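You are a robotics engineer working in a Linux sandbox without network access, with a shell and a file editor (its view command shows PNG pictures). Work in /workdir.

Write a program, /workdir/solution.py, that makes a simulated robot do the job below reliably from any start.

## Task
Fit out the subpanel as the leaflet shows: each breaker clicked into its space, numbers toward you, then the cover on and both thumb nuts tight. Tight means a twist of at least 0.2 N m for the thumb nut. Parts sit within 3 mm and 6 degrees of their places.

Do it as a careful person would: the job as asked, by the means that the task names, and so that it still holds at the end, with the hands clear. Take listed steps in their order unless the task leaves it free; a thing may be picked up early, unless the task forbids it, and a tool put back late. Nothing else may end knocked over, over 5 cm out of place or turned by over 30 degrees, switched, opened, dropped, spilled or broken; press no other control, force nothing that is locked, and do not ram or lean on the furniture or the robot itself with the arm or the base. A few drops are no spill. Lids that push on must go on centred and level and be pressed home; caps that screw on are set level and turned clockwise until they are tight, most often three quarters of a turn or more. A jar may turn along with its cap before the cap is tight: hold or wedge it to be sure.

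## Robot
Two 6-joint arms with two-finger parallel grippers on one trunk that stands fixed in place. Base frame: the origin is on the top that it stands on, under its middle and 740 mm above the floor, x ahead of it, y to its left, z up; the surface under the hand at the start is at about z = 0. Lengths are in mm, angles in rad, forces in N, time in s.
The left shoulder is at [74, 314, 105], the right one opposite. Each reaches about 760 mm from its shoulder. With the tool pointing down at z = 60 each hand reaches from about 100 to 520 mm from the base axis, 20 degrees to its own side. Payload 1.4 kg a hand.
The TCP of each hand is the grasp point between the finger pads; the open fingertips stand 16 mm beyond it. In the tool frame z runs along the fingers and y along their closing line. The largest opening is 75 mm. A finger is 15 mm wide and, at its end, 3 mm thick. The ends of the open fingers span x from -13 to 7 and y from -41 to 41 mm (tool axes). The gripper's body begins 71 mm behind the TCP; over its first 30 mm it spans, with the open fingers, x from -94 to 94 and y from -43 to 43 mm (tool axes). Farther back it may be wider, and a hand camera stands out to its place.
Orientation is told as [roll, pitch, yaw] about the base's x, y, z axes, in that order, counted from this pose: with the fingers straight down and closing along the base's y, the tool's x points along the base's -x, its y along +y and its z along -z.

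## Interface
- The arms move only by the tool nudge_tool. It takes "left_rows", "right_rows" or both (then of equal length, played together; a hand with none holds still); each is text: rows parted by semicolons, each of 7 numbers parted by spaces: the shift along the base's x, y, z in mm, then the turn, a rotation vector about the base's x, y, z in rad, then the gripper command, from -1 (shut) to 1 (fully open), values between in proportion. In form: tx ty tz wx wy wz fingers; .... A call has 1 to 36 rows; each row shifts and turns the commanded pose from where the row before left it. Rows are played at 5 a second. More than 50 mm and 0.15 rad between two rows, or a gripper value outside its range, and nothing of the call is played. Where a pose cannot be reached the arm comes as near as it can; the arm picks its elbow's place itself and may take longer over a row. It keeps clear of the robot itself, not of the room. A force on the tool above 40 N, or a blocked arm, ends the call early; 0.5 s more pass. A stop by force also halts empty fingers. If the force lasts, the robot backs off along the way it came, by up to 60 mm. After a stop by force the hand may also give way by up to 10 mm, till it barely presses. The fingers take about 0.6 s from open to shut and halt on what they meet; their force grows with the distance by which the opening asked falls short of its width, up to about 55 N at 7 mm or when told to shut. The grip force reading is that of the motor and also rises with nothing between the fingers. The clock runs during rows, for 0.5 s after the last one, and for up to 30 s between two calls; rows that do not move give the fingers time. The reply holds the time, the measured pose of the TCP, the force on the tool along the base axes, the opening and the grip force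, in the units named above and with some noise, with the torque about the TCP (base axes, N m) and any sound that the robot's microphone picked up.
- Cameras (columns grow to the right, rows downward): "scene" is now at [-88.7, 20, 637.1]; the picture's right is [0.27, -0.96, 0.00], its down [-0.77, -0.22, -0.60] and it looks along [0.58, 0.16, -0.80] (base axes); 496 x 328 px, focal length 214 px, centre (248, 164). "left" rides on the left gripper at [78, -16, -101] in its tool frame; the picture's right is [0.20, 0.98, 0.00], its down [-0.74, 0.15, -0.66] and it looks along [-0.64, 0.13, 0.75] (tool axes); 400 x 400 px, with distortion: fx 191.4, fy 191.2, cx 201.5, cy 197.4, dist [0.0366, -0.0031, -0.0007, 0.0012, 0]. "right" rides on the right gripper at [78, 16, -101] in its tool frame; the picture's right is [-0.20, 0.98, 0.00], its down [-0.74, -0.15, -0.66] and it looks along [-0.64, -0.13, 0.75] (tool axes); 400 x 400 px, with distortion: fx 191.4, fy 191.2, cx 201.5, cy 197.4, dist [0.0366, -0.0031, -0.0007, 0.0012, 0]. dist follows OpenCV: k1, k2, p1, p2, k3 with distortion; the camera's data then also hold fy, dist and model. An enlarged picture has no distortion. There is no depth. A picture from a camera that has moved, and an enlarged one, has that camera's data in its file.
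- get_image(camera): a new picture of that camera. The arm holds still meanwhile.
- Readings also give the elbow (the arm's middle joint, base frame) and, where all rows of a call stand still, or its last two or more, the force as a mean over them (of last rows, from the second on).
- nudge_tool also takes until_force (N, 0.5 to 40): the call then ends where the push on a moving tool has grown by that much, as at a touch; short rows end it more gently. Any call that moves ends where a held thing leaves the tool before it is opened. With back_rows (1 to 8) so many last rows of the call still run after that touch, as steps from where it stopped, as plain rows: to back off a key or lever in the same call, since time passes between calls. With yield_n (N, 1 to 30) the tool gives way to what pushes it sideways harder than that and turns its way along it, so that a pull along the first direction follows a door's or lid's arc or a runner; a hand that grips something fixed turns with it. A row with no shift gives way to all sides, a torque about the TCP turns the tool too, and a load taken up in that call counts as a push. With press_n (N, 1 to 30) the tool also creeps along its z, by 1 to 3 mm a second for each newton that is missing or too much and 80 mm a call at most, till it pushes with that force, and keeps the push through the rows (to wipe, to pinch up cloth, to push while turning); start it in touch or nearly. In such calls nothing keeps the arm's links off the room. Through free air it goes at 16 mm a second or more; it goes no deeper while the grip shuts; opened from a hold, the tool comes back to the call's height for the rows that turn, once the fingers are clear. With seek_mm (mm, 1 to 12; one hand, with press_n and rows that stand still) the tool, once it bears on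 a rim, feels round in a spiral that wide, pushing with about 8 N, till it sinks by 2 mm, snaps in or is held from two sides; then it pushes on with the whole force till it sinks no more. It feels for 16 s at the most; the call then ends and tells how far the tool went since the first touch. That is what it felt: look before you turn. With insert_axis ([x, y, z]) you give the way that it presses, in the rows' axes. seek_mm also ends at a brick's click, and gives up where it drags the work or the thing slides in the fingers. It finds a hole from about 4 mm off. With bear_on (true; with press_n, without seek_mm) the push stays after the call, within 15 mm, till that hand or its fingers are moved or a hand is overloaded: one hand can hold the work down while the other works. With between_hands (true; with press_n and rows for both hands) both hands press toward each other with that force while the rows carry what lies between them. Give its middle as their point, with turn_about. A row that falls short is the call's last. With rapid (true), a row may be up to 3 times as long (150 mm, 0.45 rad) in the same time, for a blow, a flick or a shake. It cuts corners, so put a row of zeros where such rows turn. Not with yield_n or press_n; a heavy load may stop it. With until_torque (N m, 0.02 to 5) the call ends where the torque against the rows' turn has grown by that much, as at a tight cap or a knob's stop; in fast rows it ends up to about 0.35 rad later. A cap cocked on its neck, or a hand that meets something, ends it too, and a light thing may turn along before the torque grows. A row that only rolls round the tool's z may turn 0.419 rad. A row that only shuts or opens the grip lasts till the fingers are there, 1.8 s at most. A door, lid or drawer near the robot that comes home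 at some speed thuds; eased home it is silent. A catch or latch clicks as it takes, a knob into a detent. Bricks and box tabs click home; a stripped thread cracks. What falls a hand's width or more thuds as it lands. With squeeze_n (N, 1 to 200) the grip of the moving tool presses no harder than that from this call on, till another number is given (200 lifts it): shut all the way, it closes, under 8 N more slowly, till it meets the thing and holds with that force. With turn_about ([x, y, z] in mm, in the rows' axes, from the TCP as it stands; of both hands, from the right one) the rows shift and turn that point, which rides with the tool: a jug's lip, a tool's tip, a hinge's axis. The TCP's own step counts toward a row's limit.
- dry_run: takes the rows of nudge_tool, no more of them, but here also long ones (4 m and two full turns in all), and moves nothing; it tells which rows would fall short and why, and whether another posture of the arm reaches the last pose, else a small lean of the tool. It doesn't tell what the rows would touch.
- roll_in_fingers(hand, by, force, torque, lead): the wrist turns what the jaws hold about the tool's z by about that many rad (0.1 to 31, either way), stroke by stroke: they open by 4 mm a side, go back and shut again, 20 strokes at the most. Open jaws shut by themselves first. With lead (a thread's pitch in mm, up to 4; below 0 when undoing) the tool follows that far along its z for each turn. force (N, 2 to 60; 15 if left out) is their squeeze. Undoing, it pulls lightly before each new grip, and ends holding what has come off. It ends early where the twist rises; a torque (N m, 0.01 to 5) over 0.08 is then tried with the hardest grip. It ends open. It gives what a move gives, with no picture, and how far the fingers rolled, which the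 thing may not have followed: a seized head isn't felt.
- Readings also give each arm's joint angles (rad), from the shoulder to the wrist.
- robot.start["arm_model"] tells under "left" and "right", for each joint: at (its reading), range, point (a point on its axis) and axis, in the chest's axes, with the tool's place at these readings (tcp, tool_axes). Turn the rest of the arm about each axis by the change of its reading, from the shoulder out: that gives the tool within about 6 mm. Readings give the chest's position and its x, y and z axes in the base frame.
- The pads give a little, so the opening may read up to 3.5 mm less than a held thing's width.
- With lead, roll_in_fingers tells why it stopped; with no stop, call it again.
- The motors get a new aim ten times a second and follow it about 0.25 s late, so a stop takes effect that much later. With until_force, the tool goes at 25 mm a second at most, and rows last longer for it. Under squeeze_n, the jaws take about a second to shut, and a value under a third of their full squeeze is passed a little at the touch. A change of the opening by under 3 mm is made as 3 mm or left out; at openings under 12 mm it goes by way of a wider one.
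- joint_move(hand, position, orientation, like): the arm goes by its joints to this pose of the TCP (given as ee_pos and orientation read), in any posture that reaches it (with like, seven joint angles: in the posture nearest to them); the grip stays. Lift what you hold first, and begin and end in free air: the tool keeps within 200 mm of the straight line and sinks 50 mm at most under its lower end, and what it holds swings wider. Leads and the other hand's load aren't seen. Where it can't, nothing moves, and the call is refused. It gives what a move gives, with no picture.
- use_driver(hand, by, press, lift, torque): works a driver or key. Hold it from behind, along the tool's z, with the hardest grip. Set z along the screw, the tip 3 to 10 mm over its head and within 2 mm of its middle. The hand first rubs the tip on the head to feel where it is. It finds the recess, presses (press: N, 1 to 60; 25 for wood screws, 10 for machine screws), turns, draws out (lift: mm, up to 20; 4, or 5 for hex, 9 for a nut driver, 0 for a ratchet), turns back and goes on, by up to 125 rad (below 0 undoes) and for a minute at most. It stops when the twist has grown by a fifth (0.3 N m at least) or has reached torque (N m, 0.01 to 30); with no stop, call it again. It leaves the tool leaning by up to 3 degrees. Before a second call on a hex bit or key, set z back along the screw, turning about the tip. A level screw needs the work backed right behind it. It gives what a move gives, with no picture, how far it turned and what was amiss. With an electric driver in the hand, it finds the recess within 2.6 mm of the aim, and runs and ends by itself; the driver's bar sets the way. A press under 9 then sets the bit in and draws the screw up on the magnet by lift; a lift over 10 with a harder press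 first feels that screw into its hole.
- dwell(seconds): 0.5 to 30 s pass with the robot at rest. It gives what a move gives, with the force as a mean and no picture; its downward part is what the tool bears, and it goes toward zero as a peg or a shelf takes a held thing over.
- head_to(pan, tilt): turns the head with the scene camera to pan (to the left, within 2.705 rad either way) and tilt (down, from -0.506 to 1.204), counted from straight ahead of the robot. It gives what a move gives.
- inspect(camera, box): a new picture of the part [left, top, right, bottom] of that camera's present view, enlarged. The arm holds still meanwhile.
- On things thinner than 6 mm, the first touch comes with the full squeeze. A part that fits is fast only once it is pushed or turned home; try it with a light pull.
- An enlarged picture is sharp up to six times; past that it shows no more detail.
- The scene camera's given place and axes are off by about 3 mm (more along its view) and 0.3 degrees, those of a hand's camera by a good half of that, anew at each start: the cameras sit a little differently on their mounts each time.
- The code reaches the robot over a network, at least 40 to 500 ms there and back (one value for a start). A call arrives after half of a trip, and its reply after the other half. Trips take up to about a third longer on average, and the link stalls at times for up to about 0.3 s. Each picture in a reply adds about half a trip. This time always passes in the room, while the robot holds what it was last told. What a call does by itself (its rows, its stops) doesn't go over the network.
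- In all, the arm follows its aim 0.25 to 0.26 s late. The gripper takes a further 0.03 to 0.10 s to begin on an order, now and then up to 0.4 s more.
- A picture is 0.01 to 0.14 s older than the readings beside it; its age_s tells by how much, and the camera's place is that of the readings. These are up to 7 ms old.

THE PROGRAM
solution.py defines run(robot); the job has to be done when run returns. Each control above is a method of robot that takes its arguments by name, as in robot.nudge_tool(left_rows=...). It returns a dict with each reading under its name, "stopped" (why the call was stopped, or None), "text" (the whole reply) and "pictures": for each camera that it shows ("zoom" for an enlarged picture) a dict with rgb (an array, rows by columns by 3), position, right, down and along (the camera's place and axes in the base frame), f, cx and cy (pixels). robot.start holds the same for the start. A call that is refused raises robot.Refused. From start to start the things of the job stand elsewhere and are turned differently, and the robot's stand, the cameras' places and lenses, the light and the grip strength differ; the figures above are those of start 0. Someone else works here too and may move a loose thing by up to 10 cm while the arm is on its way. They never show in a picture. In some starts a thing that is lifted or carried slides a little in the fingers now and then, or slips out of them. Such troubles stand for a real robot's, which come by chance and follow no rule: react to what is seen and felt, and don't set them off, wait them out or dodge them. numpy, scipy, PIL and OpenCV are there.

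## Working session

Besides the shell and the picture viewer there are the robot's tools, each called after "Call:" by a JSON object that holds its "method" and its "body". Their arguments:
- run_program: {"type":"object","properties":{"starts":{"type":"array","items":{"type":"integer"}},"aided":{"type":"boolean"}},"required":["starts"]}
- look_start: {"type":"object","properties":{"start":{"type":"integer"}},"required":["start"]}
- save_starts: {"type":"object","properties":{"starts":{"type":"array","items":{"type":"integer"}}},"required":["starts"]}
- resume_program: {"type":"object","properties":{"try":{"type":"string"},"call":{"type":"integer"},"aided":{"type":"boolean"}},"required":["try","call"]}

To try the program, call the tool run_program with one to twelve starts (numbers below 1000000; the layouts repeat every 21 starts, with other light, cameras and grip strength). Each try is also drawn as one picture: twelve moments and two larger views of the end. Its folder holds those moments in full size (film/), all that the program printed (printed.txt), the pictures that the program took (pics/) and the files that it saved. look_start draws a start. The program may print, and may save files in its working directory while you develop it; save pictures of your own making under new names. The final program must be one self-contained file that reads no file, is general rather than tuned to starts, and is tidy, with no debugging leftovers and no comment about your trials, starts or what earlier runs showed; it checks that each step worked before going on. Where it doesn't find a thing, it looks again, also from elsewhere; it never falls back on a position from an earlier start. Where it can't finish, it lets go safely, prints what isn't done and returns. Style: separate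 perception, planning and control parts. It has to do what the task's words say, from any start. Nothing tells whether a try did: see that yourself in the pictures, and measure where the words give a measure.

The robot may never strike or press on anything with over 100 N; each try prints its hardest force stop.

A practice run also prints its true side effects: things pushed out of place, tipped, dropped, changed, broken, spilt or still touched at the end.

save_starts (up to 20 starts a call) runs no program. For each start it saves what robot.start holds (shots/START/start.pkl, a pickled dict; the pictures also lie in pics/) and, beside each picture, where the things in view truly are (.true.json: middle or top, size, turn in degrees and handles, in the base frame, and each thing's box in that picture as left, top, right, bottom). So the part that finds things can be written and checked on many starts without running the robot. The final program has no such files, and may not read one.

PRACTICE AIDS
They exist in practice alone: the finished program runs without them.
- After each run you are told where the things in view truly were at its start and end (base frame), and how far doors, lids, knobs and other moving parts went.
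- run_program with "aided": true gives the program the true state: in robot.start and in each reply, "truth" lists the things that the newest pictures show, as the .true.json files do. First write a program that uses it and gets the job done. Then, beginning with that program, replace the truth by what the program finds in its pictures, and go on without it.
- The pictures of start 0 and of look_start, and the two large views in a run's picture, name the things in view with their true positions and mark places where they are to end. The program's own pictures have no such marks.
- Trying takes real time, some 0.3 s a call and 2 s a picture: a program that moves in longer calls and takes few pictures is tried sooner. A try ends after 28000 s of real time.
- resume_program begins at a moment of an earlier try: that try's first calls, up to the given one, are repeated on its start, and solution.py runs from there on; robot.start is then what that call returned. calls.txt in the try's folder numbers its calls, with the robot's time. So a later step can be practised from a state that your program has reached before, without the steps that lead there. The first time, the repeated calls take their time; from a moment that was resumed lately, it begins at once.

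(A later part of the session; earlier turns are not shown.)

```bash
cd /workdir && cat src/find.py src/fallen.py
```

```text
from itertools import islice
PALETTE = {"wood": (0.433, 0.328, 0.018, 75), "floor": (0.415, 0.345, 0.015, 110), "black": (0.35, 0.328, 0.035, 24),
           "steel": (0.338, 0.332, 0.018, 130), "paper": (0.355, 0.337, 0.016, 160), "red": (0.61, 0.21, 0.07, 65),
           "green": (0.25, 0.46, 0.055, 60), "blue": (0.21, 0.295, 0.06, 70), "yellow": (0.475, 0.372, 0.035, 110),
           "brass": (0.42, 0.362, 0.02, 175), "copper": (0.52, 0.28, 0.04, 75)}
CLUES = {"panel": (("steel", "black", "copper"), 45, 50),
         "cover": (("steel", "paper"), 3, 45), "nut": (("yellow", "brass"), 13, 7), "white": (("steel", "paper"), 56, 10),
         **{colour: ((colour,), 56, 10) for colour in ("red", "green", "blue")}, "yellow": (("yellow", "brass"), 56, 10)}
GROUPS = [("black",), ("steel", "paper"), ("red", "copper"), ("green",), ("blue",), ("yellow", "brass"), ("wood", "floor")]
LARGE = ("panel", "cover")
CELL = 4.0
GRID = np.stack(np.meshgrid(np.arange(-200, 1050, CELL), np.arange(-950, 950, CELL), indexing="ij"), -1)
WITHIN_REACH = np.hypot(np.maximum(GRID[..., 0] - 60, -4 * (GRID[..., 0] - 60)), np.abs(GRID[..., 1]) - 300) < 880


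def shades(rgb):
    """For each pixel, the chance that it is of each colour of the palette (red and green share, spread, brightness)."""
    rgb = np.asarray(rgb, np.float32) + 8
    total = rgb.sum(-1)
    red, green, light = rgb[..., 0] / total, rgb[..., 1] / total, np.log(total / 3)
    chances = {name: np.exp(-0.5 * (((red - r) ** 2 + 3 * (green - g) ** 2) / width ** 2
                                    + ((light - np.log(level + 8)) / 0.45) ** 2)) / width + 1e-12
               for name, (r, g, width, level) in PALETTE.items()}
    whole = sum(chances.values())
    return {name: (chance / whole).astype(np.float32) for name, chance in chances.items()}


def grouped(chances):
    """The chances of the palette's colours, summed over those that are hard to tell apart."""
    return np.stack([sum(chances[name] for name in group) for group in GROUPS], -1)


def silhouettes(view, scene):
    """A mask of the pixels that the solids of a scene cover."""
    mask = np.zeros(view.rgb.shape[:2], np.uint8)
    for solids, T in scene:
        for solid in solids:
            local = apply(inv(view.T) @ T, solid.vertices)
            if local[:, 2].max() > 5:
                corners = view.pixels(np.maximum(local, [-np.inf, -np.inf, 5])).clip(-5000, 5000)
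                cv2.fillConvexPoly(mask, cv2.convexHull(corners.round().astype(np.int32)), 1)
    return cv2.dilate(mask, np.ones((3, 3), np.uint8)).astype(np.float32)


def from_above(view, image, z):
    """A picture's values on the level plane at height z, as a map over the grid."""
    local = apply(inv(view.T), np.dstack([GRID, np.full(GRID.shape[:2], z)]))
    uv = np.where(local[..., 2:] > 0.35 * np.linalg.norm(local, axis=2, keepdims=True), view.pixels(local), -99)
    return cv2.remap(image, *uv.astype(np.float32).transpose(2, 0, 1), cv2.INTER_LINEAR)


def candidates(views, kind, scene, area):
    """Places (x, y) where the colours suggest a thing of this kind, the likeliest first, each with its best view."""
    names, z, size = CLUES[kind]
    maps = []
    for view in views:
        free = 1 - silhouettes(view, scene + view.robot) * (1.0 if kind in LARGE else 0.6)
        clue = cv2.GaussianBlur(from_above(view, sum(view.shades[n] for n in names) * free, z), (0, 0), size / CELL)
        if kind not in LARGE:
            beside = ("wood", "floor") if kind == "nut" else ("black",)
            near = cv2.GaussianBlur(from_above(view, sum(view.shades[n] for n in beside), z - 12), (0, 0), 22 / CELL)
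            clue *= np.minimum(near / (0.6 if kind == "nut" else 0.2), 1)
        maps.append(clue)
    evidence = np.max(maps, 0) * area
    peaks = np.argwhere((evidence == cv2.dilate(evidence, np.ones((9, 9), np.uint8))) & (evidence > 0.05))
    for i, j in sorted(peaks, key=lambda p: -evidence[tuple(p)]):
        point = np.r_[GRID[i, j], z]
        seeing = [v for v, m in zip(views, maps) if m[i, j] > 0.6 * evidence[i, j]]
        view = min(seeing, key=lambda v: np.abs(v.project(point) / v.size - 0.5).max())
        offset = point - view.T[:3, 3]
        if cast(view.T[:3, 3], unit(offset)[None], scene + view.robot)[0][0] > np.linalg.norm(offset) + 10:
            yield point[:2], view


def likeness(view, kind, T, others):
    """How well the colours within a thing's outline agree with its own, from 0 to 1."""
    corners = view.project(apply(T, CORNERS[kind]))
    low, high = np.maximum(corners.min(0), 0), np.minimum(corners.max(0), view.size - 1)
    uv = np.stack(np.meshgrid(*np.linspace(low, high, 40).T), -1).reshape(-1, 2)
    rays = unit(view.rays(uv))
    depth, colour = cast(view.T[:3, 3], rays, [(SOLIDS[kind], T)])
    shown = (depth < cast(view.T[:3, 3], rays, others + view.robot)[0]) & np.isfinite(colour[:, 0]) & (low < high).all()
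    if shown.sum() < 20:
        return 0.0
    seen, due = grouped(shades(sample(view.blurred(0.7), uv[None, shown])[0])), grouped(shades(colour[shown] * 0.8)) > 0.5
    seen[:, 1:] += seen[:, :1] * (kind in LARGE)
    return float(min((seen[due[:, k], k].mean() for k in range(len(GROUPS) - 1) if due[:, k].mean() > 0.12), default=0.0))


def resting(shift, turn, rest=np.eye(4)):
    """The covariance of a thing that rests on the table, known to so many mm and degrees."""
    return carried(spread([shift, shift, 0.8], [0.3, 0.3, turn]), rest)


def examine(view, kind, xy, others, tries=3):
    """The best fit, at any turn, of a thing that stands near a place."""
    random, size = np.random.default_rng(0), CLUES[kind][2]
    turns = [0.0] if kind == "nut" else np.radians(np.arange(0, 360, 30))
    finds = []
    for turn in turns:
        T = flat_pose(*xy, turn)
        outline = Outline(view, SOLIDS[kind], T, others + view.robot, border=-10)
        if len(outline) > 7:
            steps = random.uniform(-1, 1, (3000 if kind in LARGE else 400, 3)) * [1.8 * size, 1.8 * size, 0.3]
            poses = np.tile(np.eye(4), (len(steps), 1, 1))
            poses[:, :3, :3], poses[:, :2, 3] = rot((turn + steps[:, 2:]) * UP), xy + steps[:, :2]
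            score = outline.scores(poses, T, 2.5 if kind in LARGE else 1.5, most=90)
            finds.append((score.max(), poses[score.argmax()]))

    def fitted(T, reach):
        return settle([view], SOLIDS[kind], T, T, resting(size, 15), lambda _: others, reach)

    fits = [fitted(T, 5.0) for _, T in sorted(finds, key=lambda find: -find[0])[:tries]]
    if fits and kind != "nut":
        fits.append(fitted(max(fits, key=lambda fit: fit.support).T @ flat_pose(0, 0, np.pi), 4.0))
    return max(fits, key=lambda fit: fit.support, default=None)


def overlaps(T, scene):
    """Whether the place T on the table is taken by something in the scene."""
    points = [(*T[:2, 3], z) for z in (1.5, 8)]
    return any((np.c_[apply(inv(S), points), [1, 1]] @ solid.planes.T < 0).all(1).any() for solids, S in scene for solid in solids)


def find(views, kind, scene, area):
    """The pose of a thing of this kind that stands within an area of the grid and isn't in the scene yet, or None."""
    best, merit = None, 0.0
    for xy, view in islice(candidates(views, kind, scene, area), 8):
        others = scene + [(TABLE, np.eye(4))]
        fit = examine(view, kind, xy, others)
        if fit is not None and fit.count > (60 if kind in LARGE else 9) and not overlaps(fit.T, scene):
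            alike = likeness(view, kind, fit.T, others)
            LOG.append((kind, xy, fit.T[:3, 3], fit.T[2, :3], round(fit.support, 2), fit.count, round(alike, 2)))  #D
            if fit.support > 0.5 and alike > 0.3 and fit.support + alike / 2 > merit:
                best, merit = level(fit.T), fit.support + alike / 2
        if merit > 0.95:
            break
    return best


def find_leaflet(views, panel, scene):
    """The pose, behind the panel, in which the leaflet's sheet best covers what looks like paper, or None."""
    u, v = np.meshgrid(np.linspace(-1.25, 1.25, 11), np.linspace(-0.25, 1.25, 10))
    points = np.stack([211 * u, 149 * v - 95, 265 * v], -1).reshape(-1, 3)
    inside = ((np.abs(u) < 0.9) & (np.abs(v - 0.5) < 0.45)).ravel()
    outside = ((np.abs(u) > 1.1) | (np.abs(v - 0.5) > 0.55)).ravel()
    maps = [cv2.GaussianBlur((2 * (view.shades["paper"] + view.shades["steel"]) + view.shades["black"] - 0.8)
                             * (1 - silhouettes(view, scene + view.robot)), (0, 0), 1.5) for view in views]

    def scores(places):
        at = apply(panel, points @ rot(places[:, 2:] * UP).transpose(0, 2, 1) + places[:, None] * [1, 1, 0])
        seen = sum(cv2.remap(image, *view.project(at).astype(np.float32).transpose(2, 0, 1), cv2.INTER_LINEAR)
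                   for view, image in zip(views, maps))
        return seen[:, inside].mean(1) - 0.4 * seen[:, outside].mean(1)

    random, fits = np.random.default_rng(0), []
    others = scene + [(TABLE, np.eye(4))]
    for turn in (-0.5, 0.0, 0.5):
        low, high = np.array([-400, 180, turn - 0.3]), np.array([400, 550, turn + 0.3])
        places = random.uniform(low, high, (5000, 3))
        for step in (30, 15, 7):
            places = np.repeat(places[np.argsort(-scores(places))[:40]], 40, 0)
            places = np.clip(places + random.normal(size=places.shape) * [step, step, step / 200], low, high)
        T = panel @ flat_pose(*places[scores(places).argmax()])
        facing = sorted(views, key=lambda view: -unit(T[:3, 3] - view.T[:3, 3]) @ view.T[:3, 2])
        if scores(places).max() > 0.15 * len(views):
            fits.append(locate(facing, SOLIDS["leaflet"], T, resting(12, 3), lambda _: others, 2))
            print("leaflet", T[:2, 3], round(np.degrees(yaw_of(T))), round(scores(places).max(), 2), round(fits[-1].support, 2), fits[-1].count)  #D
    return level(max(fits, key=lambda fit: fit.support).T) if fits else None


def table_outline(views, anchors):
    """The convex area of the table: what has its colour and adjoins the points that are known to lie on it."""
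    cells = ((np.array(anchors) - GRID[0, 0]) / CELL).astype(np.int32)[:, ::-1]
    known = cv2.fillConvexPoly(np.zeros(GRID.shape[:2], np.uint8), cv2.convexHull(cells), 1) > 0
    alike = np.zeros(known.shape, np.uint8)
    for view in views:
        rgb = from_above(view, view.blurred(1.3), 0) + 1
        hue = (rgb[..., 1] - rgb[..., 2]) / np.maximum(rgb[..., 0] - rgb[..., 2], 1)
        wooden = from_above(view, view.shades["wood"] + view.shades["floor"], 0) > 0.8
        if (wooden & known).sum() > 500:
            alike |= wooden & (hue < np.median(hue[wooden & known]) + 0.05)
    alike = cv2.morphologyEx(alike, cv2.MORPH_OPEN, np.ones((13, 13), np.uint8))
    labels = cv2.connectedComponents(alike)[1]
    near = cv2.distanceTransform((~known).astype(np.uint8), cv2.DIST_L2, 3) * CELL < 220
    return ConvexHull(GRID[known | near & np.isin(labels, labels[known & (labels > 0)])]).equations


def skin(kind):
    """Points all over a thing, with their normals and colour groups; each stands for the same area."""
    low, high = CORNERS[kind].min(0), CORNERS[kind].max(0)
    counts = np.round((high - low) / np.linalg.norm(high - low) * 14).astype(int).clip(1)
    ticks = [a + (np.arange(n) + 0.5) * (b - a) / n for a, b, n in zip(low, high, counts)]
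    rows = []
    for axis, normal in [(axis, sign * np.eye(3)[axis]) for axis in range(3) for sign in (1, -1)]:
        aims = np.stack(np.meshgrid(*[[0.0] if k == axis else ticks[k] for k in range(3)]), -1).reshape(-1, 3)
        rays = unit(aims - 2e4 * normal)
        depth, colour = cast(2e4 * normal, rays, [(SOLIDS[kind], np.eye(4))])
        hit = np.isfinite(depth)
        rows.append(np.c_[2e4 * normal + rays[hit] * depth[hit, None], np.tile(normal, (hit.sum(), 1)),
                          grouped(shades(colour[hit] * 0.8)).argmax(1)])
    rows = np.concatenate(rows)
    return rows[:, :3], rows[:, 3:6], rows[:, 6].astype(int)


SKINS = {kind: skin(kind) for kind in ("cover", "nut", *PAINT)}


class Surprise:
    """For each pixel of a view and each colour group: the log odds that something of that colour
    stands there, against the scene as it is known."""

    def __init__(self, view, scene):
        self.view, size = view, tuple(int(v) for v in view.size)
        uv = np.stack(np.meshgrid(*[np.linspace(0, v - 1, v // 3) for v in size]), -1)
        depth, colour = cast(view.T[:3, 3], unit(view.rays(uv)), scene + view.robot + [(TABLE, np.eye(4))])
        due = np.where(np.isnan(colour[:, :1]), 1, grouped(shades(np.nan_to_num(colour) * 0.8))).astype(np.float32)
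        due[:, 0] = np.maximum(due[:, 0], 0.2)
        due = cv2.resize(cv2.dilate(due.reshape(*uv.shape[:2], -1), np.ones((3, 3))), size)
        self.depth = cv2.resize(np.minimum(depth, 5e3).reshape(uv.shape[:2]), size, interpolation=cv2.INTER_NEAREST)
        seen = grouped(view.shades)
        self.odds = np.log((seen + 0.1) / ((seen * due).sum(-1, keepdims=True) + 0.1))

    def at(self, local, groups):
        """The odds at points in the camera's frame, and whether the points would be in sight."""
        uv = np.rint(self.view.pixels(local).clip(-9, 9999)).astype(np.int32)
        u, v = uv[..., 0].clip(0, self.view.size[0] - 1), uv[..., 1].clip(0, self.view.size[1] - 1)
        shown = (u == uv[..., 0]) & (v == uv[..., 1]) & (local[..., 2] > 20)
        return self.odds[v, u, groups], shown & (np.linalg.norm(local, axis=-1) < self.depth[v, u] + 4)

    def weigh(self, kind, poses):
        """For each pose of a thing: the odds summed over what would be seen of it, and the area of that."""
        points, normals, groups = SKINS[kind]
        local = (inv(self.view.T) @ poses).astype(np.float32)
        turned = local[:, :3, :3].transpose(0, 2, 1)
        points = points.astype(np.float32) @ turned + local[:, None, :3, 3]
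        odds, shown = self.at(points, groups)
        area = np.maximum(-(normals.astype(np.float32) @ turned * unit(points)).sum(-1), 0) * shown * np.where(groups, 2.5, 1)
        return (odds * area).sum(1), area.sum(1)


def lookalikes(kind, T):
    """Other poses in which a thing would look much the same: a nut at any tilt, others end for end."""
    if kind != "nut":
        return [T @ flat_pose(0, 0, np.pi)]
    turns = [np.eye(3), rot([np.pi, 0, 0])] + [rot(UP * turn) @ rot([0, -np.pi / 2, 0]) for turn in TURNS]
    return [pose(R, apply(T, MIDDLES[kind]) - R @ MIDDLES[kind]) for R in turns]


def tumbling(kind, shift, turn):
    """The covariance of a thing that may be shifted by so many mm and turned any way round its middle."""
    return carried(spread(shift, turn), pose(None, -MIDDLES[kind]))


class FallenSearch:
    """A search, in several views, for a thing that may lie at any tilt and lean on others."""

    def __init__(self, views, kind, scene, hulls):
        self.views, self.kind, self.random = views, kind, np.random.default_rng(0)
        self.maps, self.obstacles = [Surprise(view, scene) for view in views], Obstacles(hulls + [(TABLE, np.eye(4))])
        self.others = scene + [(TABLE, np.eye(4))]
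        points = SKINS[kind][0]
        self.corners, self.size = points[ConvexHull(points).vertices[::2]], np.ptp(points, axis=0).max()

    def apart(self, poses):
        return self.obstacles.apart(self.corners @ poses[:, :3, :3].transpose(0, 2, 1) + poses[:, None, :3, 3])

    def merit(self, poses):
        """How well the colours speak for each pose, less what it sinks into things or floats above them."""
        def merit(some):
            apart = self.apart(some)
            misfit = np.maximum(-apart - 3, 0).mean(1) * 4 + np.maximum(apart.min(1) - 8, 0)
            return sum(each.weigh(self.kind, some)[0] for each in self.maps) / len(self.maps) - 2 * misfit
        return in_parts(merit, poses, 300)

    def shaken(self, poses, count, shift, turn):
        poses, middle = np.repeat(poses, count, 0), MIDDLES[self.kind]
        moves = self.random.normal(size=(len(poses), 6)) * np.r_[np.ones(3) * shift, np.ones(3) * turn]
        moves[::count] = 0
        centres = poses[:, :3, :3] @ middle + poses[:, :3, 3] + moves[:, :3]
        poses[:, :3, :3] = rot(moves[:, 3:]) @ poses[:, :3, :3]
        poses[:, :3, 3] = centres - poses[:, :3, :3] @ middle
        return poses

    def straight_down(self, last):
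        """The pose in which the thing first meets something when it is let down from the pose last."""
        poses = np.array([pose(None, -UP * drop) @ last for drop in np.arange(0, 300, 3.0)])
        return poses[(self.apart(poses).min(1) < 0).argmax()]

    def by_colour(self, last):
        """Poses at any tilt that put one of the thing's colours where it is most surprising."""
        points, _, groups = SKINS[self.kind]
        places = last[:3, 3] * [1, 1, 0] + self.random.uniform([-220, -220, 4], [220, 220, 150], (400000, 3))
        poses = []
        for group in np.unique(groups[np.bincount(groups)[groups] > 10]):
            odds = sum(in_parts(lambda some: np.prod(each.at(apply(inv(each.view.T), some), group), 0), places, 20000)
                       for each in self.maps)
            likely = self.random.choice(places[np.argsort(-odds)[:1500]], 6000)
            turns = Rotation.from_quat(self.random.normal(size=(6000, 4))).as_matrix()
            marks = self.random.choice(points[groups == group], 6000)
            poses += [pose(R, place - R @ mark) for R, place, mark in zip(turns, likely, marks)]
        return np.array(poses)

    def improved(self, poses, count):
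        """The best few different poses that are reached from these by climbing in merit."""
        for keep, step in ((120, 1.0), (120, 0.7), (80, 0.5), (60, 0.4), (40, 0.25), (40, 0.15)):
            poses = poses[np.argsort(-self.merit(poses))[:keep]]
            poses = self.shaken(poses, 25, step * min(self.size / 12, 12), step * (0.05 if self.kind == "cover" else 0.3))
            poses = poses[self.merit(poses).reshape(keep, -1).argmax(1) + 25 * np.arange(keep)]
        score, best = self.merit(poses), []
        while len(best) < count and score.max() > 0:
            best.append(poses[score.argmax()])
            apart = (poses - best[-1])[:, :3]
            score[np.abs(apart[..., :3]).max((1, 2)) + np.linalg.norm(apart @ np.r_[MIDDLES[self.kind], 1], axis=1) / self.size < 0.4] = 0
        return best

    def fitted(self, T, share=1.0):
        """The fit to the edges in the pictures near a pose."""
        cov = tumbling(self.kind, share * min(self.size / 16, 10), share * (4 if self.kind == "cover" else 8))
        views = sorted(self.views, key=lambda view: -len(Outline(view, SOLIDS[self.kind], T, view.robot)))
        return locate(views, SOLIDS[self.kind], T, cov, lambda _: self.others, tries=2)

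    def worth(self, fit):
        return (fit.count > 20) * (0.8 * fit.support + 0.2 * fit.weakest + 0.1 * np.log(np.clip(self.merit(fit.T[None])[0], 5, 80) / 20))

    def best(self, last):
        """The likeliest pose of a thing that has come from the pose last, and how far it is to be trusted."""
        landed, cover = self.straight_down(last), self.kind == "cover"
        starts = self.improved(self.shaken(landed[None], 5000, [40, 40, 15] if cover else 14, 0.2), 3)
        anywhere = self.shaken(level(last)[None], 9000, [70, 70, 1], [0, 0, 0.6]) if cover else self.by_colour(last)
        fits = [self.fitted(T) for T in starts + self.improved(anywhere, 5)] + [self.fitted(landed, 1.6)]
        best = max(fits, key=self.worth)
        fits += [self.fitted(T, 0.4) for T in [best.T, rested(self.kind, best.T), *lookalikes(self.kind, best.T)[:2]]]
        best = max(fits, key=self.worth)
        print("fallen", self.kind, apply(best.T, MIDDLES[self.kind]), (100 * best.T[2, :3]).round(), best.count, "%.2f %.2f %.0f" % (best.support, best.weakest, self.merit(best.T[None])[0]), [round(100 * self.worth(f)) for f in fits])  #D
        return best.T, self.worth(best)
```

```bash
cd /workdir && cat src/eyes.py
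```

```text
KINDS = ["panel", "leaflet", "cover", "green", "red", "red", "blue", "blue", "yellow", "white", "nut", "nut"]


class Thing:
    """Something on the table: its pose, how many mm that may be off, whether it sits in the panel,
    whether it has been down, the grip that the hand is set for, and those that have failed on it where it lies."""

    def __init__(self, kind, T, doubt):
        self.kind, self.T, self.doubt = kind, T, doubt
        self.fitted, self.fallen, self.aim, self.failed = False, False, None, []

    @property
    def propped(self):
        """Whether it is anywhere else than flat on the table."""
        return not np.allclose(self.T, rested(self.kind, self.T), atol=1e-3)

    def seen_at(self, T, doubt):
        if self.kind == "nut" and abs(T[2, 2]) < 0.97:
            T = T @ flat_pose(0, 0, np.arctan2(T[2, 1], T[2, 0]))
        self.T, self.doubt = T if self.propped else rested(self.kind, T), doubt


class Eyes:
    """Keeps the list of the things on the table true to what the cameras see."""

    def __init__(self, robot, arms):
        self.robot, self.arms, self.area = robot, arms, WITHIN_REACH
        self.things, self.gone = [], []

    @property
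    def arm(self):
        return self.arms[0]

    def all(self, kind):
        return [thing for thing in self.things if thing.kind == kind]

    def missing(self):
        return [kind for i, kind in enumerate(KINDS) if KINDS[:i].count(kind) >= len(self.all(kind))]

    def scene(self, without=()):
        return [(SOLIDS[thing.kind], thing.T) for thing in self.things if thing not in without]

    def lose(self, thing):
        """Take note that a thing has left its place and has to be sought round it."""
        self.things.remove(thing)
        self.gone.append(thing)

    def robot_solids(self):
        return [(MAST, np.eye(4))] + [part for arm in self.arms for part in arm.solids()]

    def prepared(self, view):
        view.shades, view.robot = shades(view.blurred(0.7)), self.robot_solids()
        return view

    def survey(self):
        """Look over the table with the head's camera for the things that are missing. Gives the wide views."""
        wide, near = [], []
        for pan in (0.45, -0.45):
            self.robot.head_to(pan=pan, tilt=0.95)
            wide.append(self.prepared(View(self.robot.get_image(camera="scene")["pictures"]["scene"])))
            w, h = (int(v) for v in wide[-1].size)
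            for x, y in ((0, 0), (0.46, 0), (0, 0.46), (0.46, 0.46)):
                part = [int(x * w), int(y * h), int((x + 0.54) * w), int((y + 0.54) * h)]
                near.append(self.prepared(View(self.robot.inspect(camera="scene", box=part)["pictures"]["zoom"])))
        self.collect(wide, near, 9.0)
        return wide

    def collect(self, wide, near, doubt):
        for kind in self.missing():
            if any(thing.kind == kind for thing in self.gone):
                continue
            if kind == "leaflet":
                T = find_leaflet(wide, self.all("panel")[0].T, self.scene()) if self.all("panel") else None
            else:
                T = find(wide if kind in LARGE else near, kind, self.scene(), self.area)
            if T is not None:
                self.things.append(Thing(kind, T, doubt))
                print("found", kind, T[:2, 3].round(), round(np.degrees(yaw_of(T))))  #D

    def pick_out(self, views, kind, last):
        """The likeliest pose of a thing that may lie at any tilt near the pose last, and how far it is to be trusted."""
        keep(self, views, kind, last)  #D
        return FallenSearch(views, kind, self.scene(), [(HULLS[thing.kind], thing.T) for thing in self.things]).best(last)

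    def add_fallen(self, kind, T):
        thing = Thing(kind, settled(kind, T), 4.0)
        thing.fallen = True
        self.things.append(thing)
        return thing

    def hand_view(self, points=None, margin=0.0):
        """A picture from the working hand, enlarged round these points if any are given."""
        arm = self.arm
        if points is None:
            return self.prepared(arm.view())
        local = apply(inv(arm.pose() @ arm.camera), points)
        uv, size = arm.lens.pixels(local), arm.lens.size
        low, high = np.clip(uv.min(0), 0, size), np.clip(uv.max(0), 0, size)
        side = np.clip((high - low).max() + 2 * margin * arm.lens.f[0] / max(local[:, 2].min(), 60), 80, size.min())
        corner = np.clip((low + high - side) / 2, 0, size - side)
        return self.prepared(arm.view(np.r_[corner, corner + side]) if side < 0.85 * size.min() else arm.view())

    def view_of(self, thing):
        return self.hand_view(apply(thing.T, CORNERS[thing.kind]), 8 + 2 * thing.doubt)

    def fit(self, view, thing, cov, held=None):
        """A resting thing's pose in a view of the hand, in which all the table may seem a little shifted."""
        riders = [other for other in self.things if other.fitted and thing.kind == "panel"]
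        solids = SOLIDS[thing.kind] + [s.moved(inv(thing.T) @ rider.T) for rider in riders for s in SOLIDS[rider.kind]]
        rest = self.scene([thing, held] + riders) + [(TABLE, np.eye(4))]
        in_hand = [] if held is None else [(SOLIDS[held.kind], held.T)]
        cov = cov + carried(self.arm.doubt(), inv(self.arm.pose()) @ thing.T)
        return locate([view], solids, thing.T, cov,
                      lambda T: [(parts, T @ inv(thing.T) @ S) for parts, S in rest] + in_hand)

    def confirm(self, view, thing, doubt=None):
        """The fit of a loose thing near where it was last seen, and whether it is to be believed."""
        doubt = doubt or thing.doubt
        if thing.propped:
            cov = tumbling(thing.kind, 2.5, 1.5 if thing.kind == "cover" else 4)
        else:
            cov = resting(doubt, min(0.6 * doubt, 12), rest_of(thing.kind, thing.T))
        fit = self.fit(view, thing, cov)
        if fit.count > 60 and fit.weakest > 0.62 and thing.kind == "nut":
            return fit, True
        return fit, (fit.count > 12 and fit.support > 0.45 and fit.weakest > 0.3
                     and likeness(view, thing.kind, fit.T, self.scene([thing])) > 0.25)

    def tilt_of_nut(self, view, nut):
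        """The pose of a nut that may have landed any way up."""
        others = self.scene([nut]) + [(TABLE, np.eye(4))]
        fits = [locate([view], SOLIDS["nut"], T, tumbling("nut", 2.5, 5), lambda _: others, 2) for T in [nut.T, *lookalikes("nut", nut.T)]]
        print("tilt", " ".join("%.2f/%d/%.1f" % (f.support, f.count, f.T[2, 2]) for f in fits))  #D
        return max(fits, key=lambda fit: fit.count * (fit.support - 0.55)).T

    def look_at(self, thing):
        """Look at a loose thing and what lies round it. Gives its pose as the hand sees it, or None if it has gone."""
        view = self.view_of(thing)
        if thing.kind == "nut" and thing.fallen:
            thing.T = settled("nut", self.tilt_of_nut(view, thing))
        fit, there = self.confirm(view, thing)
        for doubt in (20, 45) if thing.kind == "cover" else ():
            fit, there = (fit, there) if there else self.confirm(view, thing, doubt)
        print("look", thing.kind, round(fit.support, 2), round(fit.weakest, 2), fit.count, there, dg(twist_between(thing.T, fit.T)))  #D
        if not there:
            self.lose(thing)
            return None
        if thing.kind != "nut":
            T, others = lookalikes(thing.kind, fit.T)[0], self.scene([thing]) + [(TABLE, fit.T @ inv(thing.T))]
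            turned = settle([view], SOLIDS[thing.kind], T, T, spread(1, 1), lambda _: others, 4.0)
            fit = turned if turned.support > fit.support + 0.04 else fit
            print("   turned", round(turned.support, 2))  #D
        thing.seen_at(fit.T, 3.0)
        self.look_round(self.hand_view(), thing)
        return fit.T if thing.kind != "nut" or upright(fit.T) else pose(thing.T[:3, :3], fit.T[:3, 3])

    def look_round(self, view, known=None):
        """Bring the loose things in the hand's view up to date, and seek the missing ones in it."""
        left = []
        for thing in list(self.things):
            near = np.linalg.norm(thing.T[:3, 3] - self.arm.pose()[:3, 3]) < 260
            if near and thing is not known and thing.kind in GRIPS and not thing.fitted and not thing.propped:
                fit, there = self.confirm(view, thing)
                if there and fit.count > 25:
                    thing.seen_at(fit.T, min(thing.doubt, 5.0))
                elif fit.count > 50 and fit.support < 0.3:
                    print("gone", thing.kind, round(fit.support, 2), fit.count)  #D
                    self.things.remove(thing)
                    left.append(thing)
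        self.collect([view], [view], 6.0)
        self.gone += [thing for thing in left if thing.kind in self.missing()]

    def sight_panel(self, view, held=None):
        """The panel's pose as the hand sees it, or None. It is the mark from which the arm learns its own errors."""
        panel, arm = self.all("panel")[0], self.arm
        fit = self.fit(view, panel, resting(0.3, 0.1), held)
        print("panel", round(fit.support, 2), round(fit.weakest, 2), fit.count, dg(twist_between(panel.T, fit.T)))  #D
        if fit.support < 0.4 or fit.weakest < 0.33 or fit.count < 60:
            return None
        seen = inv(arm.pose()) @ fit.T
        arm.learn(panel.T @ inv(seen), carried(fit.cov, inv(seen)))
        view.T, view.robot = arm.pose() @ arm.camera, self.robot_solids()
        return arm.pose() @ seen

    def track_panel(self):
        """Look with the head whether the panel has been moved, and if so take note of it."""
        panel = self.all("panel")[0]
        self.robot.head_to(pan=float(np.arctan2(panel.T[1, 3], panel.T[0, 3] + 90)), tilt=0.95)
        view = self.prepared(View(self.robot.get_image(camera="scene")["pictures"]["scene"]))
        fit = max((self.fit(view, panel, resting(shift, shift / 4)) for shift in (2, 25, 50)), key=lambda fit: fit.support)
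        print("track panel", round(fit.support, 2), fit.count, dg(twist_between(panel.T, fit.T)))  #D
        if fit.support > 0.5 and np.abs(twist_between(panel.T, fit.T) * [1, 1, 0, 0, 0, 150]).max() > 8:
            move = level(fit.T) @ inv(panel.T)
            for thing in self.things:
                thing.T = move @ thing.T if thing is panel or thing.fitted else thing.T

    def sight_stud(self, view, foot, held):
        """Where a stud stands that was expected at the pose foot (on the table beneath it)."""
        others = self.scene(self.all("panel") + [held]) + [(SOLIDS[held.kind], held.T)]
        fit = locate([view], stud_solids(), foot, spread([1, 1, 0.1], 0.01), lambda _: others)
        print("stud", round(fit.support, 2), fit.count, dg(twist_between(foot, fit.T)))  #D
        return fit.T if fit.support > 0.5 and fit.count > 15 else foot

    def look_at_nut(self, nut, T):
        """The pose of a nut on its stud, expected at T, or None if it isn't there."""
        nut.T, nut.doubt = T, 3.0
        view = self.view_of(nut)
        fit = self.fit(view, nut, spread([1.5, 1.5, 2], 0.1))
        print("nut", round(fit.support, 2), fit.count, dg(twist_between(T, fit.T)))  #D
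        return fit.T if fit.support > 0.45 and fit.count > 20 else None

    def in_hand(self, view, thing, held, cov):
        """The pose of a held thing in the tool's frame, or None if it isn't seen there."""
        tool = self.arm.pose()
        others = self.scene([thing]) + [(TABLE, np.eye(4))]
        fit = locate([view], SOLIDS[thing.kind], tool @ held, cov, lambda _: others)
        print("in hand", round(fit.support, 2), round(fit.weakest, 2), fit.count, dg(twist_between(tool @ held, fit.T)))  #D
        return inv(tool) @ fit.T if fit.support > 0.35 and fit.count > 20 else None
```

```bash
cd /workdir && sed -n 1,300p src/plan.py
```

```text
from itertools import product
from scipy.interpolate import RegularGridInterpolator
from scipy.ndimage import grey_erosion


def breaker_hulls(colour):
    w = 24.8 if colour == "green" else 12.2
    return [box((-w, w), (-38, 38), (0, SHOULDER_Z), None), box((-w, w), (-22, 22), (SHOULDER_Z, 71), None)]


def panel_hulls():
    hulls = [box((-155, 155), (-107, 107), (0, 18), None), box((-135, 135), (-95, 95), (18, SEAT_Z), None),
             box((-90, 90), (12, 24), (18, 43), None), box((-115, 50), (66, 76), (18, 34), None)]
    for s in (-1, 1):
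        hulls += [box((s * 132, s * 135), (-95, 95), (18, RIM_Z), None), box((-135, 135), (s * 92, s * 95), (18, RIM_Z), None),
                  box((-108, 108), (s * 39, s * 42), (18, 37), None)]
    return hulls + [box((x - r, x + r), (y - r, y + r), (18, z), None) for x, y in STUDS for r, z in ((8, RIM_Z), (3, STUD_Z))]


HULLS = {"panel": panel_hulls(),
         "cover": [box((-135, 135), (-95, 95), (0, 3), None), box((-106, 106), (-27, 27), (3, 21), None)],
         "nut": [cylinder(0, 0, 13, (0, 16), None, 8)],
         "leaflet": [Solid([(x, y, z) for x in (-212, 212) for y, z in ((-97, 0), (110, 0), (50, 267), (60, 267))], None)],
         **{colour: breaker_hulls(colour) for colour in PAINT}}
FINGERTIP = np.array([(-7, 0, 17.5), (5, 0, 17.5), (7, 0, 5), (-13, 0, 5)])
PAD = np.array([-1.0, 0.0, 10.0])
FENCE_GAP, FENCE = 32.0, np.array([7.0, 0.0, 16.0])
SWEEP_ODDS = [(0, 0.4, 1.0), (0, 0.15, 1.3), (0, 0.8, 1.3), (6, 0.8, 0.8), (6, 0.15, 0.8)]
LEVERS = np.array([400, 450, 350, 240, 200, 120])
WIDEST = np.array([(-5.5, y, z, 1) for y in (-36, 36) for z in (-17, -35, -55, -75)])


def load_balls(kind):
    """Balls (x, y, z, radius) that stand for a carried thing, in its own frame."""
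    if kind == "cover":
        return np.array([(x, y, 1.5, 1.5) for x in np.linspace(-135, 135, 12) for y in np.linspace(-95, 95, 9)])
    if kind == "nut":
        return np.array([(x, y, 5, 5) for x in (-7, 7) for y in (-7, 7)])
    w = 19 if kind == "green" else 6
    return np.array([(x, y, z, 6) for x in (-w, 0, w) for y in (-33, -11, 11, 33) for z in (6, 23, 40)])


def hand_balls(gap, camera):
    """Balls (x, y, z, radius) that cover the gripper and its camera, in the tool frame."""
    finger = [(3, 2, 14, 2.5), (-5, 2, 14, 2.5), (4, 3, 5, 3.5), (-10, 3, 5, 4), (2, 4, -8, 5), (-17, 5, -8, 6),
              (0, 7, -24, 8), (-26, 8, -24, 9), (-3, 10, -42, 11), (-25, 10, -42, 11), (-46, 10, -42, 11)]
    finger += [(x, 13, -62, 14) for x in (-6, -31, -56, -81)]
    balls = [(x, s * (gap / 2 + y), z, r) for x, y, z, r in finger for s in (-1, 1)]
    balls += [(x, y, -87, 18) for x in (-77, -44, -11) for y in (-27, 0, 27)]
    balls += [(-44, 0, z, 33) for z in (-115, -145)]
    balls += [(*(camera + [6, 0, -8]), 17.5)] + [(x, camera[1] * x / 84, x / 5 - 128, 7) for x in (5, 25, 45, 62)]
    return np.array(balls, float)


class Grip:
    """A way to take a thing. T: the tool's pose in the thing's frame; held: the same once the pads have squared it.
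    The fingertips reach down to the floor at a place of a frame in the thing. With steady grips it may be fitted."""

    def __init__(self, turn, lean, floor, width, at=(0.0, 0.0), skew=0.0, cost=0.0, steady=False, frame=np.eye(4)):
        R = rot(UP * turn) @ rot([0, lean, 0]) @ np.diag([1.0, -1.0, -1.0])
        pad = np.array([*at, floor - ((FINGERTIP - PAD) @ R[2]).min()])
        self.held = frame @ pose(R, pad - R @ PAD)
        self.T = frame @ pose(rot(UP * skew), pad) @ pose(R, -R @ PAD)
        self.width, self.opening = width, min(width + 22 + 70 * abs(skew), FULL_GAP)
        self.cost, self.steady = cost + abs(lean - 0.14) + abs(skew), steady

    def is_like(self, other, angle):
        return np.vdot(self.T[:3, :3], other.T[:3, :3]) > 1 + 2 * np.cos(angle)


def grips_for(kind):
    """A breaker is held off its middle, so that the fingers stay clear of its neighbour in the panel."""
    steep, leaning = np.arange(-0.12, 0.4, 0.1), np.r_[np.arange(0.48, 1.0, 0.1), np.arange(1.04, 1.3, 0.05)]
    inward = [-0.25, -0.4, -0.55]
    if kind == "cover":
        grips = [Grip(turn, lean, 4.0, 53, steady=lean < 0.4) for turn in (0, np.pi) for lean in [*steep, *leaning[:3]]]
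    elif kind == "nut":
        grips = [Grip(turn, lean, 4.0, 25, steady=True) for turn in TURNS for lean in steep]
        grips += [Grip(turn, lean, 4.0, 25, cost=0.3) for turn in np.arange(48) * np.pi / 24 for lean in [*steep[::2], *leaning[:5], *inward]]
    else:
        grips = [Grip(turn, lean, SHOULDER_Z + 1.2, 44, (3, 0), steady=True) for turn in (0, np.pi) for lean in steep]
        grips += [Grip(turn, lean, SHOULDER_Z + 0.8, 44, skew=skew, cost=0.25 + 2 * abs(skew))
                  for turn in (0, np.pi) for lean in [*steep, *leaning, *inward] for skew in (0, -0.2, 0.2, -0.35, 0.35)]
        grips += [Grip(turn, lean, floor, 49.4 if kind == "green" else 24, (0, y), skew, 0.15 + abs(y) / 100)
                  for turn in (np.pi / 2, -np.pi / 2) for lean in [*steep, *leaning, *inward]
                  for skew in (0, -0.25, 0.25, -0.5, 0.5, -0.7, 0.7)
                  for y, floor in ((0, 40), (0, 49), (12, 47), (-12, 47), (25, 30), (-25, 30))]
    return sorted(grips, key=lambda grip: grip.cost)


def loose_grips_for(kind):
    """Grips from all round each pair of parallel faces, for a thing that has toppled or leans on something."""
    across, upward = rot(UP * np.pi / 2), rot([np.pi / 2, 0, 0])
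    if kind == "cover":
        faces = [(np.eye(3), (x, 0, 12), 53, abs(x) / 100) for x in (0, -40, 40)]
    elif kind == "nut":
        faces = [(rot(UP * turn), (0, 0, z), 25, 0) for turn in TURNS[:6] for z in (3.5, 8.5, 12)]
        faces += [(upward, (0, 0, 8), 16, 0.5)]
    else:
        xs, width = ((0, -14, 14), 49.4) if kind == "green" else ((0, -4, 4), 24)
        faces = [(np.eye(3), (x, 0, z), 44, (z - 55) / 40) for x in xs for z in (56, 59, 62)]
        faces += [(across, (0, y, z), width, 0) for y, z in ((0, 30), (0, 46), (0, 14), (22, 14), (-22, 14), (22, 32), (-22, 32))]
        faces += [(upward, (x, y, SHOULDER_Z / 2), SHOULDER_Z, 0.3) for x in xs for y in (-34, 34)]
    return [Grip(turn, 0, -7.5, width, cost=cost, frame=pose(R @ rot([0, angle, 0]), pad))
            for R, pad, width, cost in faces for angle in np.arange(-15, 17) * np.pi / 16 for turn in (0, np.pi)]


def pinches(T):
    """Grips on a nut that take no heed of its tilt, which the closing fingers will change."""
    frame = inv(T) @ pose(None, [*apply(T, MIDDLES["nut"])[:2], apply(T, CORNERS["nut"])[:, 2].min()])
    return [Grip(turn, lean, 3.0, 22, cost=1.0, frame=frame) for lean in (0.15, -0.1, 0.4, -0.35, 0.6) for turn in np.arange(24) * np.pi / 12]


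def backing(tool):
    """The way by which the open fingers come away from a thing: upward, but square to their closing line."""
    return unit(UP - tool[2, 1] * tool[:3, 1])


def backed(tool, distance):
    return pose(None, distance * backing(tool)) @ tool


def handy(tool):
    """Whether a tool pose points down enough, with its fingers closing level enough, to be worth trying."""
    return tool[2, 2] < -0.4 and abs(tool[2, 1]) < 0.8


def length(path):
    """About how far the arm's parts travel through these link angles."""
    return np.linalg.norm(np.diff(path, axis=0) * LEVERS, axis=1).sum()


def nudge(middle, point, shift, gyration, normal=None, friction=None):
    """How a thing moves over the table when a finger shifts one point of it a little.
    A finger that only bears on it, along a normal, slides on it where the friction doesn't suffice."""
    swing = np.cross(UP, point - middle) / gyration
    yields = np.eye(3) + np.outer(swing, swing)
    force = np.linalg.solve(yields, shift)
    if normal is not None:
        along = np.cross(UP, normal)
        force = normal + np.clip(force @ along / max(force @ normal, 1e-9), -friction, friction) * along
        force *= (shift @ normal) / (normal @ yields @ force)
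    turn = swing @ force / gyration
    R = np.array([[np.cos(turn), -np.sin(turn), 0], [np.sin(turn), np.cos(turn), 0], [0, 0, 1]])
    return pose(R, middle + force - R @ middle)


def dragged(T, point, way, length):
    """The poses, one each 10 mm, that the cover passes when this point of it is drawn along a way (a unit vector)."""
    poses = [T]
    while len(poses) <= length / 10:
        poses.append(nudge(poses[-1][:3, 3], apply(poses[-1], point), 10 * way, 125.0) @ poses[-1])
    return np.array(poses)


def footprint(kind, T):
    """Points all round a thing's outline on the table."""
    corners = apply(T, CORNERS[kind]) * [1, 1, 0]
    ring = corners[ConvexHull(corners[:, :2]).vertices]
    return np.linspace(ring, np.roll(ring, 1, 0), 20).reshape(-1, 3)


def sweeping(tool, side, inward, bend):
    """Tool poses, one each 5 mm, that carry the fingers' straight edge along an arc of this curvature."""
    tip, way = apply(tool, FENCE), rot(UP * side * inward) @ tool[:3, 0]
    step = pose(None, tip + 5 * way) @ flat_pose(0, 0, 5 * side * bend) @ pose(None, -tip)
    return np.array([np.linalg.matrix_power(step, n) @ tool for n in range(45)])


def swept(kind, T, tools, short, friction, spread):
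    """The poses that a thing passes when the fingers' straight edge sweeps it along through these tool poses, up to
    where the fingertips would glance off. The edge ends so much short of its plan; the thing's weight lies so far spread."""
    rim, tips = apply(inv(T), footprint(kind, T)), tools[:, :3] @ np.r_[FENCE, 1]
    gyration, poses = spread * np.linalg.norm(rim.std(0)), [T]
    for tool, tip, way in zip(tools[1:], tips[1:], unit(np.diff(tips, axis=0))):
        points, front, ahead = apply(poses[-1], rim), tool[:3, 0], unit(tool[:3, 2] * [1, 1, 0])
        past, depth = (points - tip) @ ahead + short, (tip - points) @ front
        first = np.argmax(np.where(past < 0, depth, -99))
        if depth[first] > 0 and (depth - 0.5 * past.clip(0)).max() > depth[first] + 1:
            break
        shift = np.clip(depth[first], 0, 8) * way / (way @ front)
        poses.append(nudge(apply(poses[-1], MIDDLES[kind]), points[first], shift, gyration, front, friction) @ poses[-1])
    return poses


GRIPS = {kind: grips_for(kind) for kind in ("cover", "nut", *PAINT)}
LOOSE_GRIPS = {kind: loose_grips_for(kind) for kind in GRIPS}
TWISTING = [Grip(0, lean, 5.0, 25) for lean in (0.24, 0.34, 0.12, 0.44, 0.0)]


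class Obstacles:
    """The convex solids of a scene, for telling distances quickly."""

    def __init__(self, scene):
        planes = [solid.planes @ inv(T) for solids, T in scene for solid in solids]
        self.planes, self.starts = np.concatenate(planes), np.cumsum([0] + [len(p) for p in planes[:-1]])

    def apart(self, points):
        """About how far each point is from the nearest solid; never more than it truly is."""
        def nearest(some):
            return np.maximum.reduceat(some @ self.planes[:, :3].T + self.planes[:, 3], self.starts, axis=1).min(1)
        return in_parts(nearest, points.reshape(-1, 3), 500).reshape(points.shape[:-1])


class Planner:
    """Grips, free spots and free ways for one arm among the things on the table."""

    def __init__(self, arm, idle, things):
        self.arm, self.idle, self.things, self.table = arm, idle, things, None
        p = arm.kin.points
        wrist = apply(arm.kin.tool, arm.kin.wrist)
        self.arm_balls = [(2, np.array([(*(p[2] + (p[3] - p[2]) * s), 38) for s in (0.2, 0.4, 0.6, 0.8, 1)])),
                          (3, np.array([(*wrist, 42), (*(wrist + (p[4] - wrist) * 1.4), 36)]))]
        self.note_robot()

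    def note_robot(self):
        """Take note of the robot's own parts that stand still, as the idle arm is now."""
        arm, idle = self.arm, self.idle
        ends = [*idle.kin.chain(idle.q)[0][1:4], *apply(idle.pose(), [idle.kin.wrist, (-20, 0, -50)])]
        berth = [capsule(a, b, radius) for a, b, radius in zip(ends, ends[1:], (65, 84, 84, 125))]
        self.fixed = [(MAST + berth, np.eye(4))] + [(FOOT + [capsule(0 * UP, 105 * UP, radius)], pose(None, each.kin.base))
                                                    for each, radius in ((arm, 72), (idle, 64))]
        self.idle_shoulder = apply(idle.kin.links(idle.q)[0], idle.kin.points[1] + [(20, y, 0) for y in (-15, 15)])

    def obstacles(self, ignore=()):
        robot = [(solids, pose(None, self.arm.errors[6:9]) @ T) for solids, T in self.fixed]
        return Obstacles(robot + [(HULLS[thing.kind], thing.T) for thing in self.things if thing not in ignore])

    def clearance(self, path, gap, obstacles, load=None, tips=True, table=True):
        """For each set of link angles, the least distance from the arm, hand and load to anything."""
        arm, q = self.arm, np.atleast_2d(path)
        links, tool = pose(None, arm.errors[6:9]) @ arm.kin.links(q + arm.errors[:6]), arm.pose(q)
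        hand = hand_balls(gap, arm.camera[:3, 3])
        groups = [(tool, hand if tips else hand[hand[:, 2] < -15])] + [(links[:, j], b) for j, b in self.arm_balls]
        if load is not None:
            groups.append((tool @ load[1], load_balls(load[0])))
        centres = [b[:, :3] @ T[:, :3, :3].transpose(0, 2, 1) + T[:, None, :3, 3] for T, b in groups]
        shoulder, elbow = (links[:, None, 1, :3] @ np.r_[point, 1] for point in arm.kin.points[1:3])
        along = ((centres[0] - shoulder) * (elbow - shoulder)).sum(-1, keepdims=True) / arm.kin.upper ** 2
        upper_arm = np.linalg.norm(centres[0] - shoulder - along.clip(0, 1) * (elbow - shoulder), axis=-1) - 42
        centres, radii = np.concatenate(centres, 1), np.concatenate([b[:, 3] for _, b in groups])
        apart = np.minimum(obstacles.apart(centres), centres[..., 2] if table else np.inf)
        widest = arm.kin.forward(q)[:, :3] @ WIDEST.T
        other_arm = np.linalg.norm(widest[..., None] - self.idle_shoulder.T[:, None], axis=1) - 55
        return np.min([(apart - radii).min(1), (upper_arm - groups[0][1][:, 3]).min(1), other_arm.min((1, 2))], 0)

    def reach(self, T, most=1.3):
        """Link angles for the tool pose, leaning outward as little as its reach demands."""
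        out = unit((T[:3, 3] - self.arm.kin.base) * [1, 1, 0])
        for lean in np.arange(0, most + 0.01, 0.04):
            q, margin = self.arm.solve(pose(rot(np.cross(out, UP) * lean) @ T[:3, :3], T[:3, 3]))
            if margin > 0.04:
                return q
        return None

    def above(self, T, height):
        """The tool pose from which to come down to T: higher by so much, and drawn in or leant as its reach demands."""
        out = unit((T[:3, 3] - self.arm.kin.base) * [1, 1, 0])
        for lean, back in ((0, 0), (0, 0.3), (0.1, 0), (0.2, 0), (0.1, 0.5), (0.3, 0.3)):
            raised = pose(rot(np.cross(out, UP) * lean) @ T[:3, :3], T[:3, 3] + height * (backing(T) - back * out))
            if self.arm.solve(raised)[1] > 0.04:
                return raised
        return None

    def allows(self, tool, gap, obstacles, rise=15.0, room=6.0):
        """Whether the hand can be at this pose, and come away from there."""
        path = []
        for up in np.linspace(0, rise, 2 + (rise > 30)):
            q, margin = self.arm.solve(backed(tool, up))
            if margin < 0.05:
                return False
            path.append(q)
        if self.clearance(path, gap, obstacles, tips=False).min() < room or self.clearance(path, gap, obstacles).min() < 0:
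            return False
        hover = self.above(tool, 55)
        return hover is not None and self.clearance(self.arm.solve(hover)[0], gap, obstacles)[0] > 3

    def own_room(self, kind, T, grip):
        """The least distance between the open hand and the thing at T itself on the way into a grip."""
        balls, own = hand_balls(grip.opening, self.arm.camera[:3, 3]), Obstacles([(HULLS[kind], T)])
        return min((own.apart(apply(backed(T @ grip.T, up), balls[:, :3])) - balls[:, 3]).min() for up in (0, 12, 28))

    def takes(self, kind, T, grips, obstacles, room=6.0, rise=15.0):
        """Those of the grips that the hand can take on a thing that lies at T."""
        return (grip for grip in grips if handy(T @ grip.T) or upright(T)
                if self.allows(T @ grip.T, grip.opening, obstacles, rise, room) and self.own_room(kind, T, grip) > -0.5)

    def picks(self, thing, obstacles, grips=None):
        """The grips that the hand can take on a thing where it is, but for those like one that has failed on it.
        Those like the one that it is set for come first, and those close to the robot's own body later."""
        def untried(grips):
            return [grip for grip in grips if not any(grip.is_like(old, 0.15) for old in thing.failed)]

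        def room(grip, obstacles):
            return self.clearance(self.arm.solve(thing.T @ grip.T)[0], grip.opening, obstacles, table=False)[0]

        def awkwardness(grip):
            tool, least = thing.T @ grip.T, min(room(grip, obstacles), self.own_room(kind, thing.T, grip), 5)
            return grip.cost + 0.6 * np.hypot(*tool[:2, 2]) + 0.6 * abs(tool[2, 1]) + max(grip.T[2, 2] + 0.6, 0) - 0.12 * least
```

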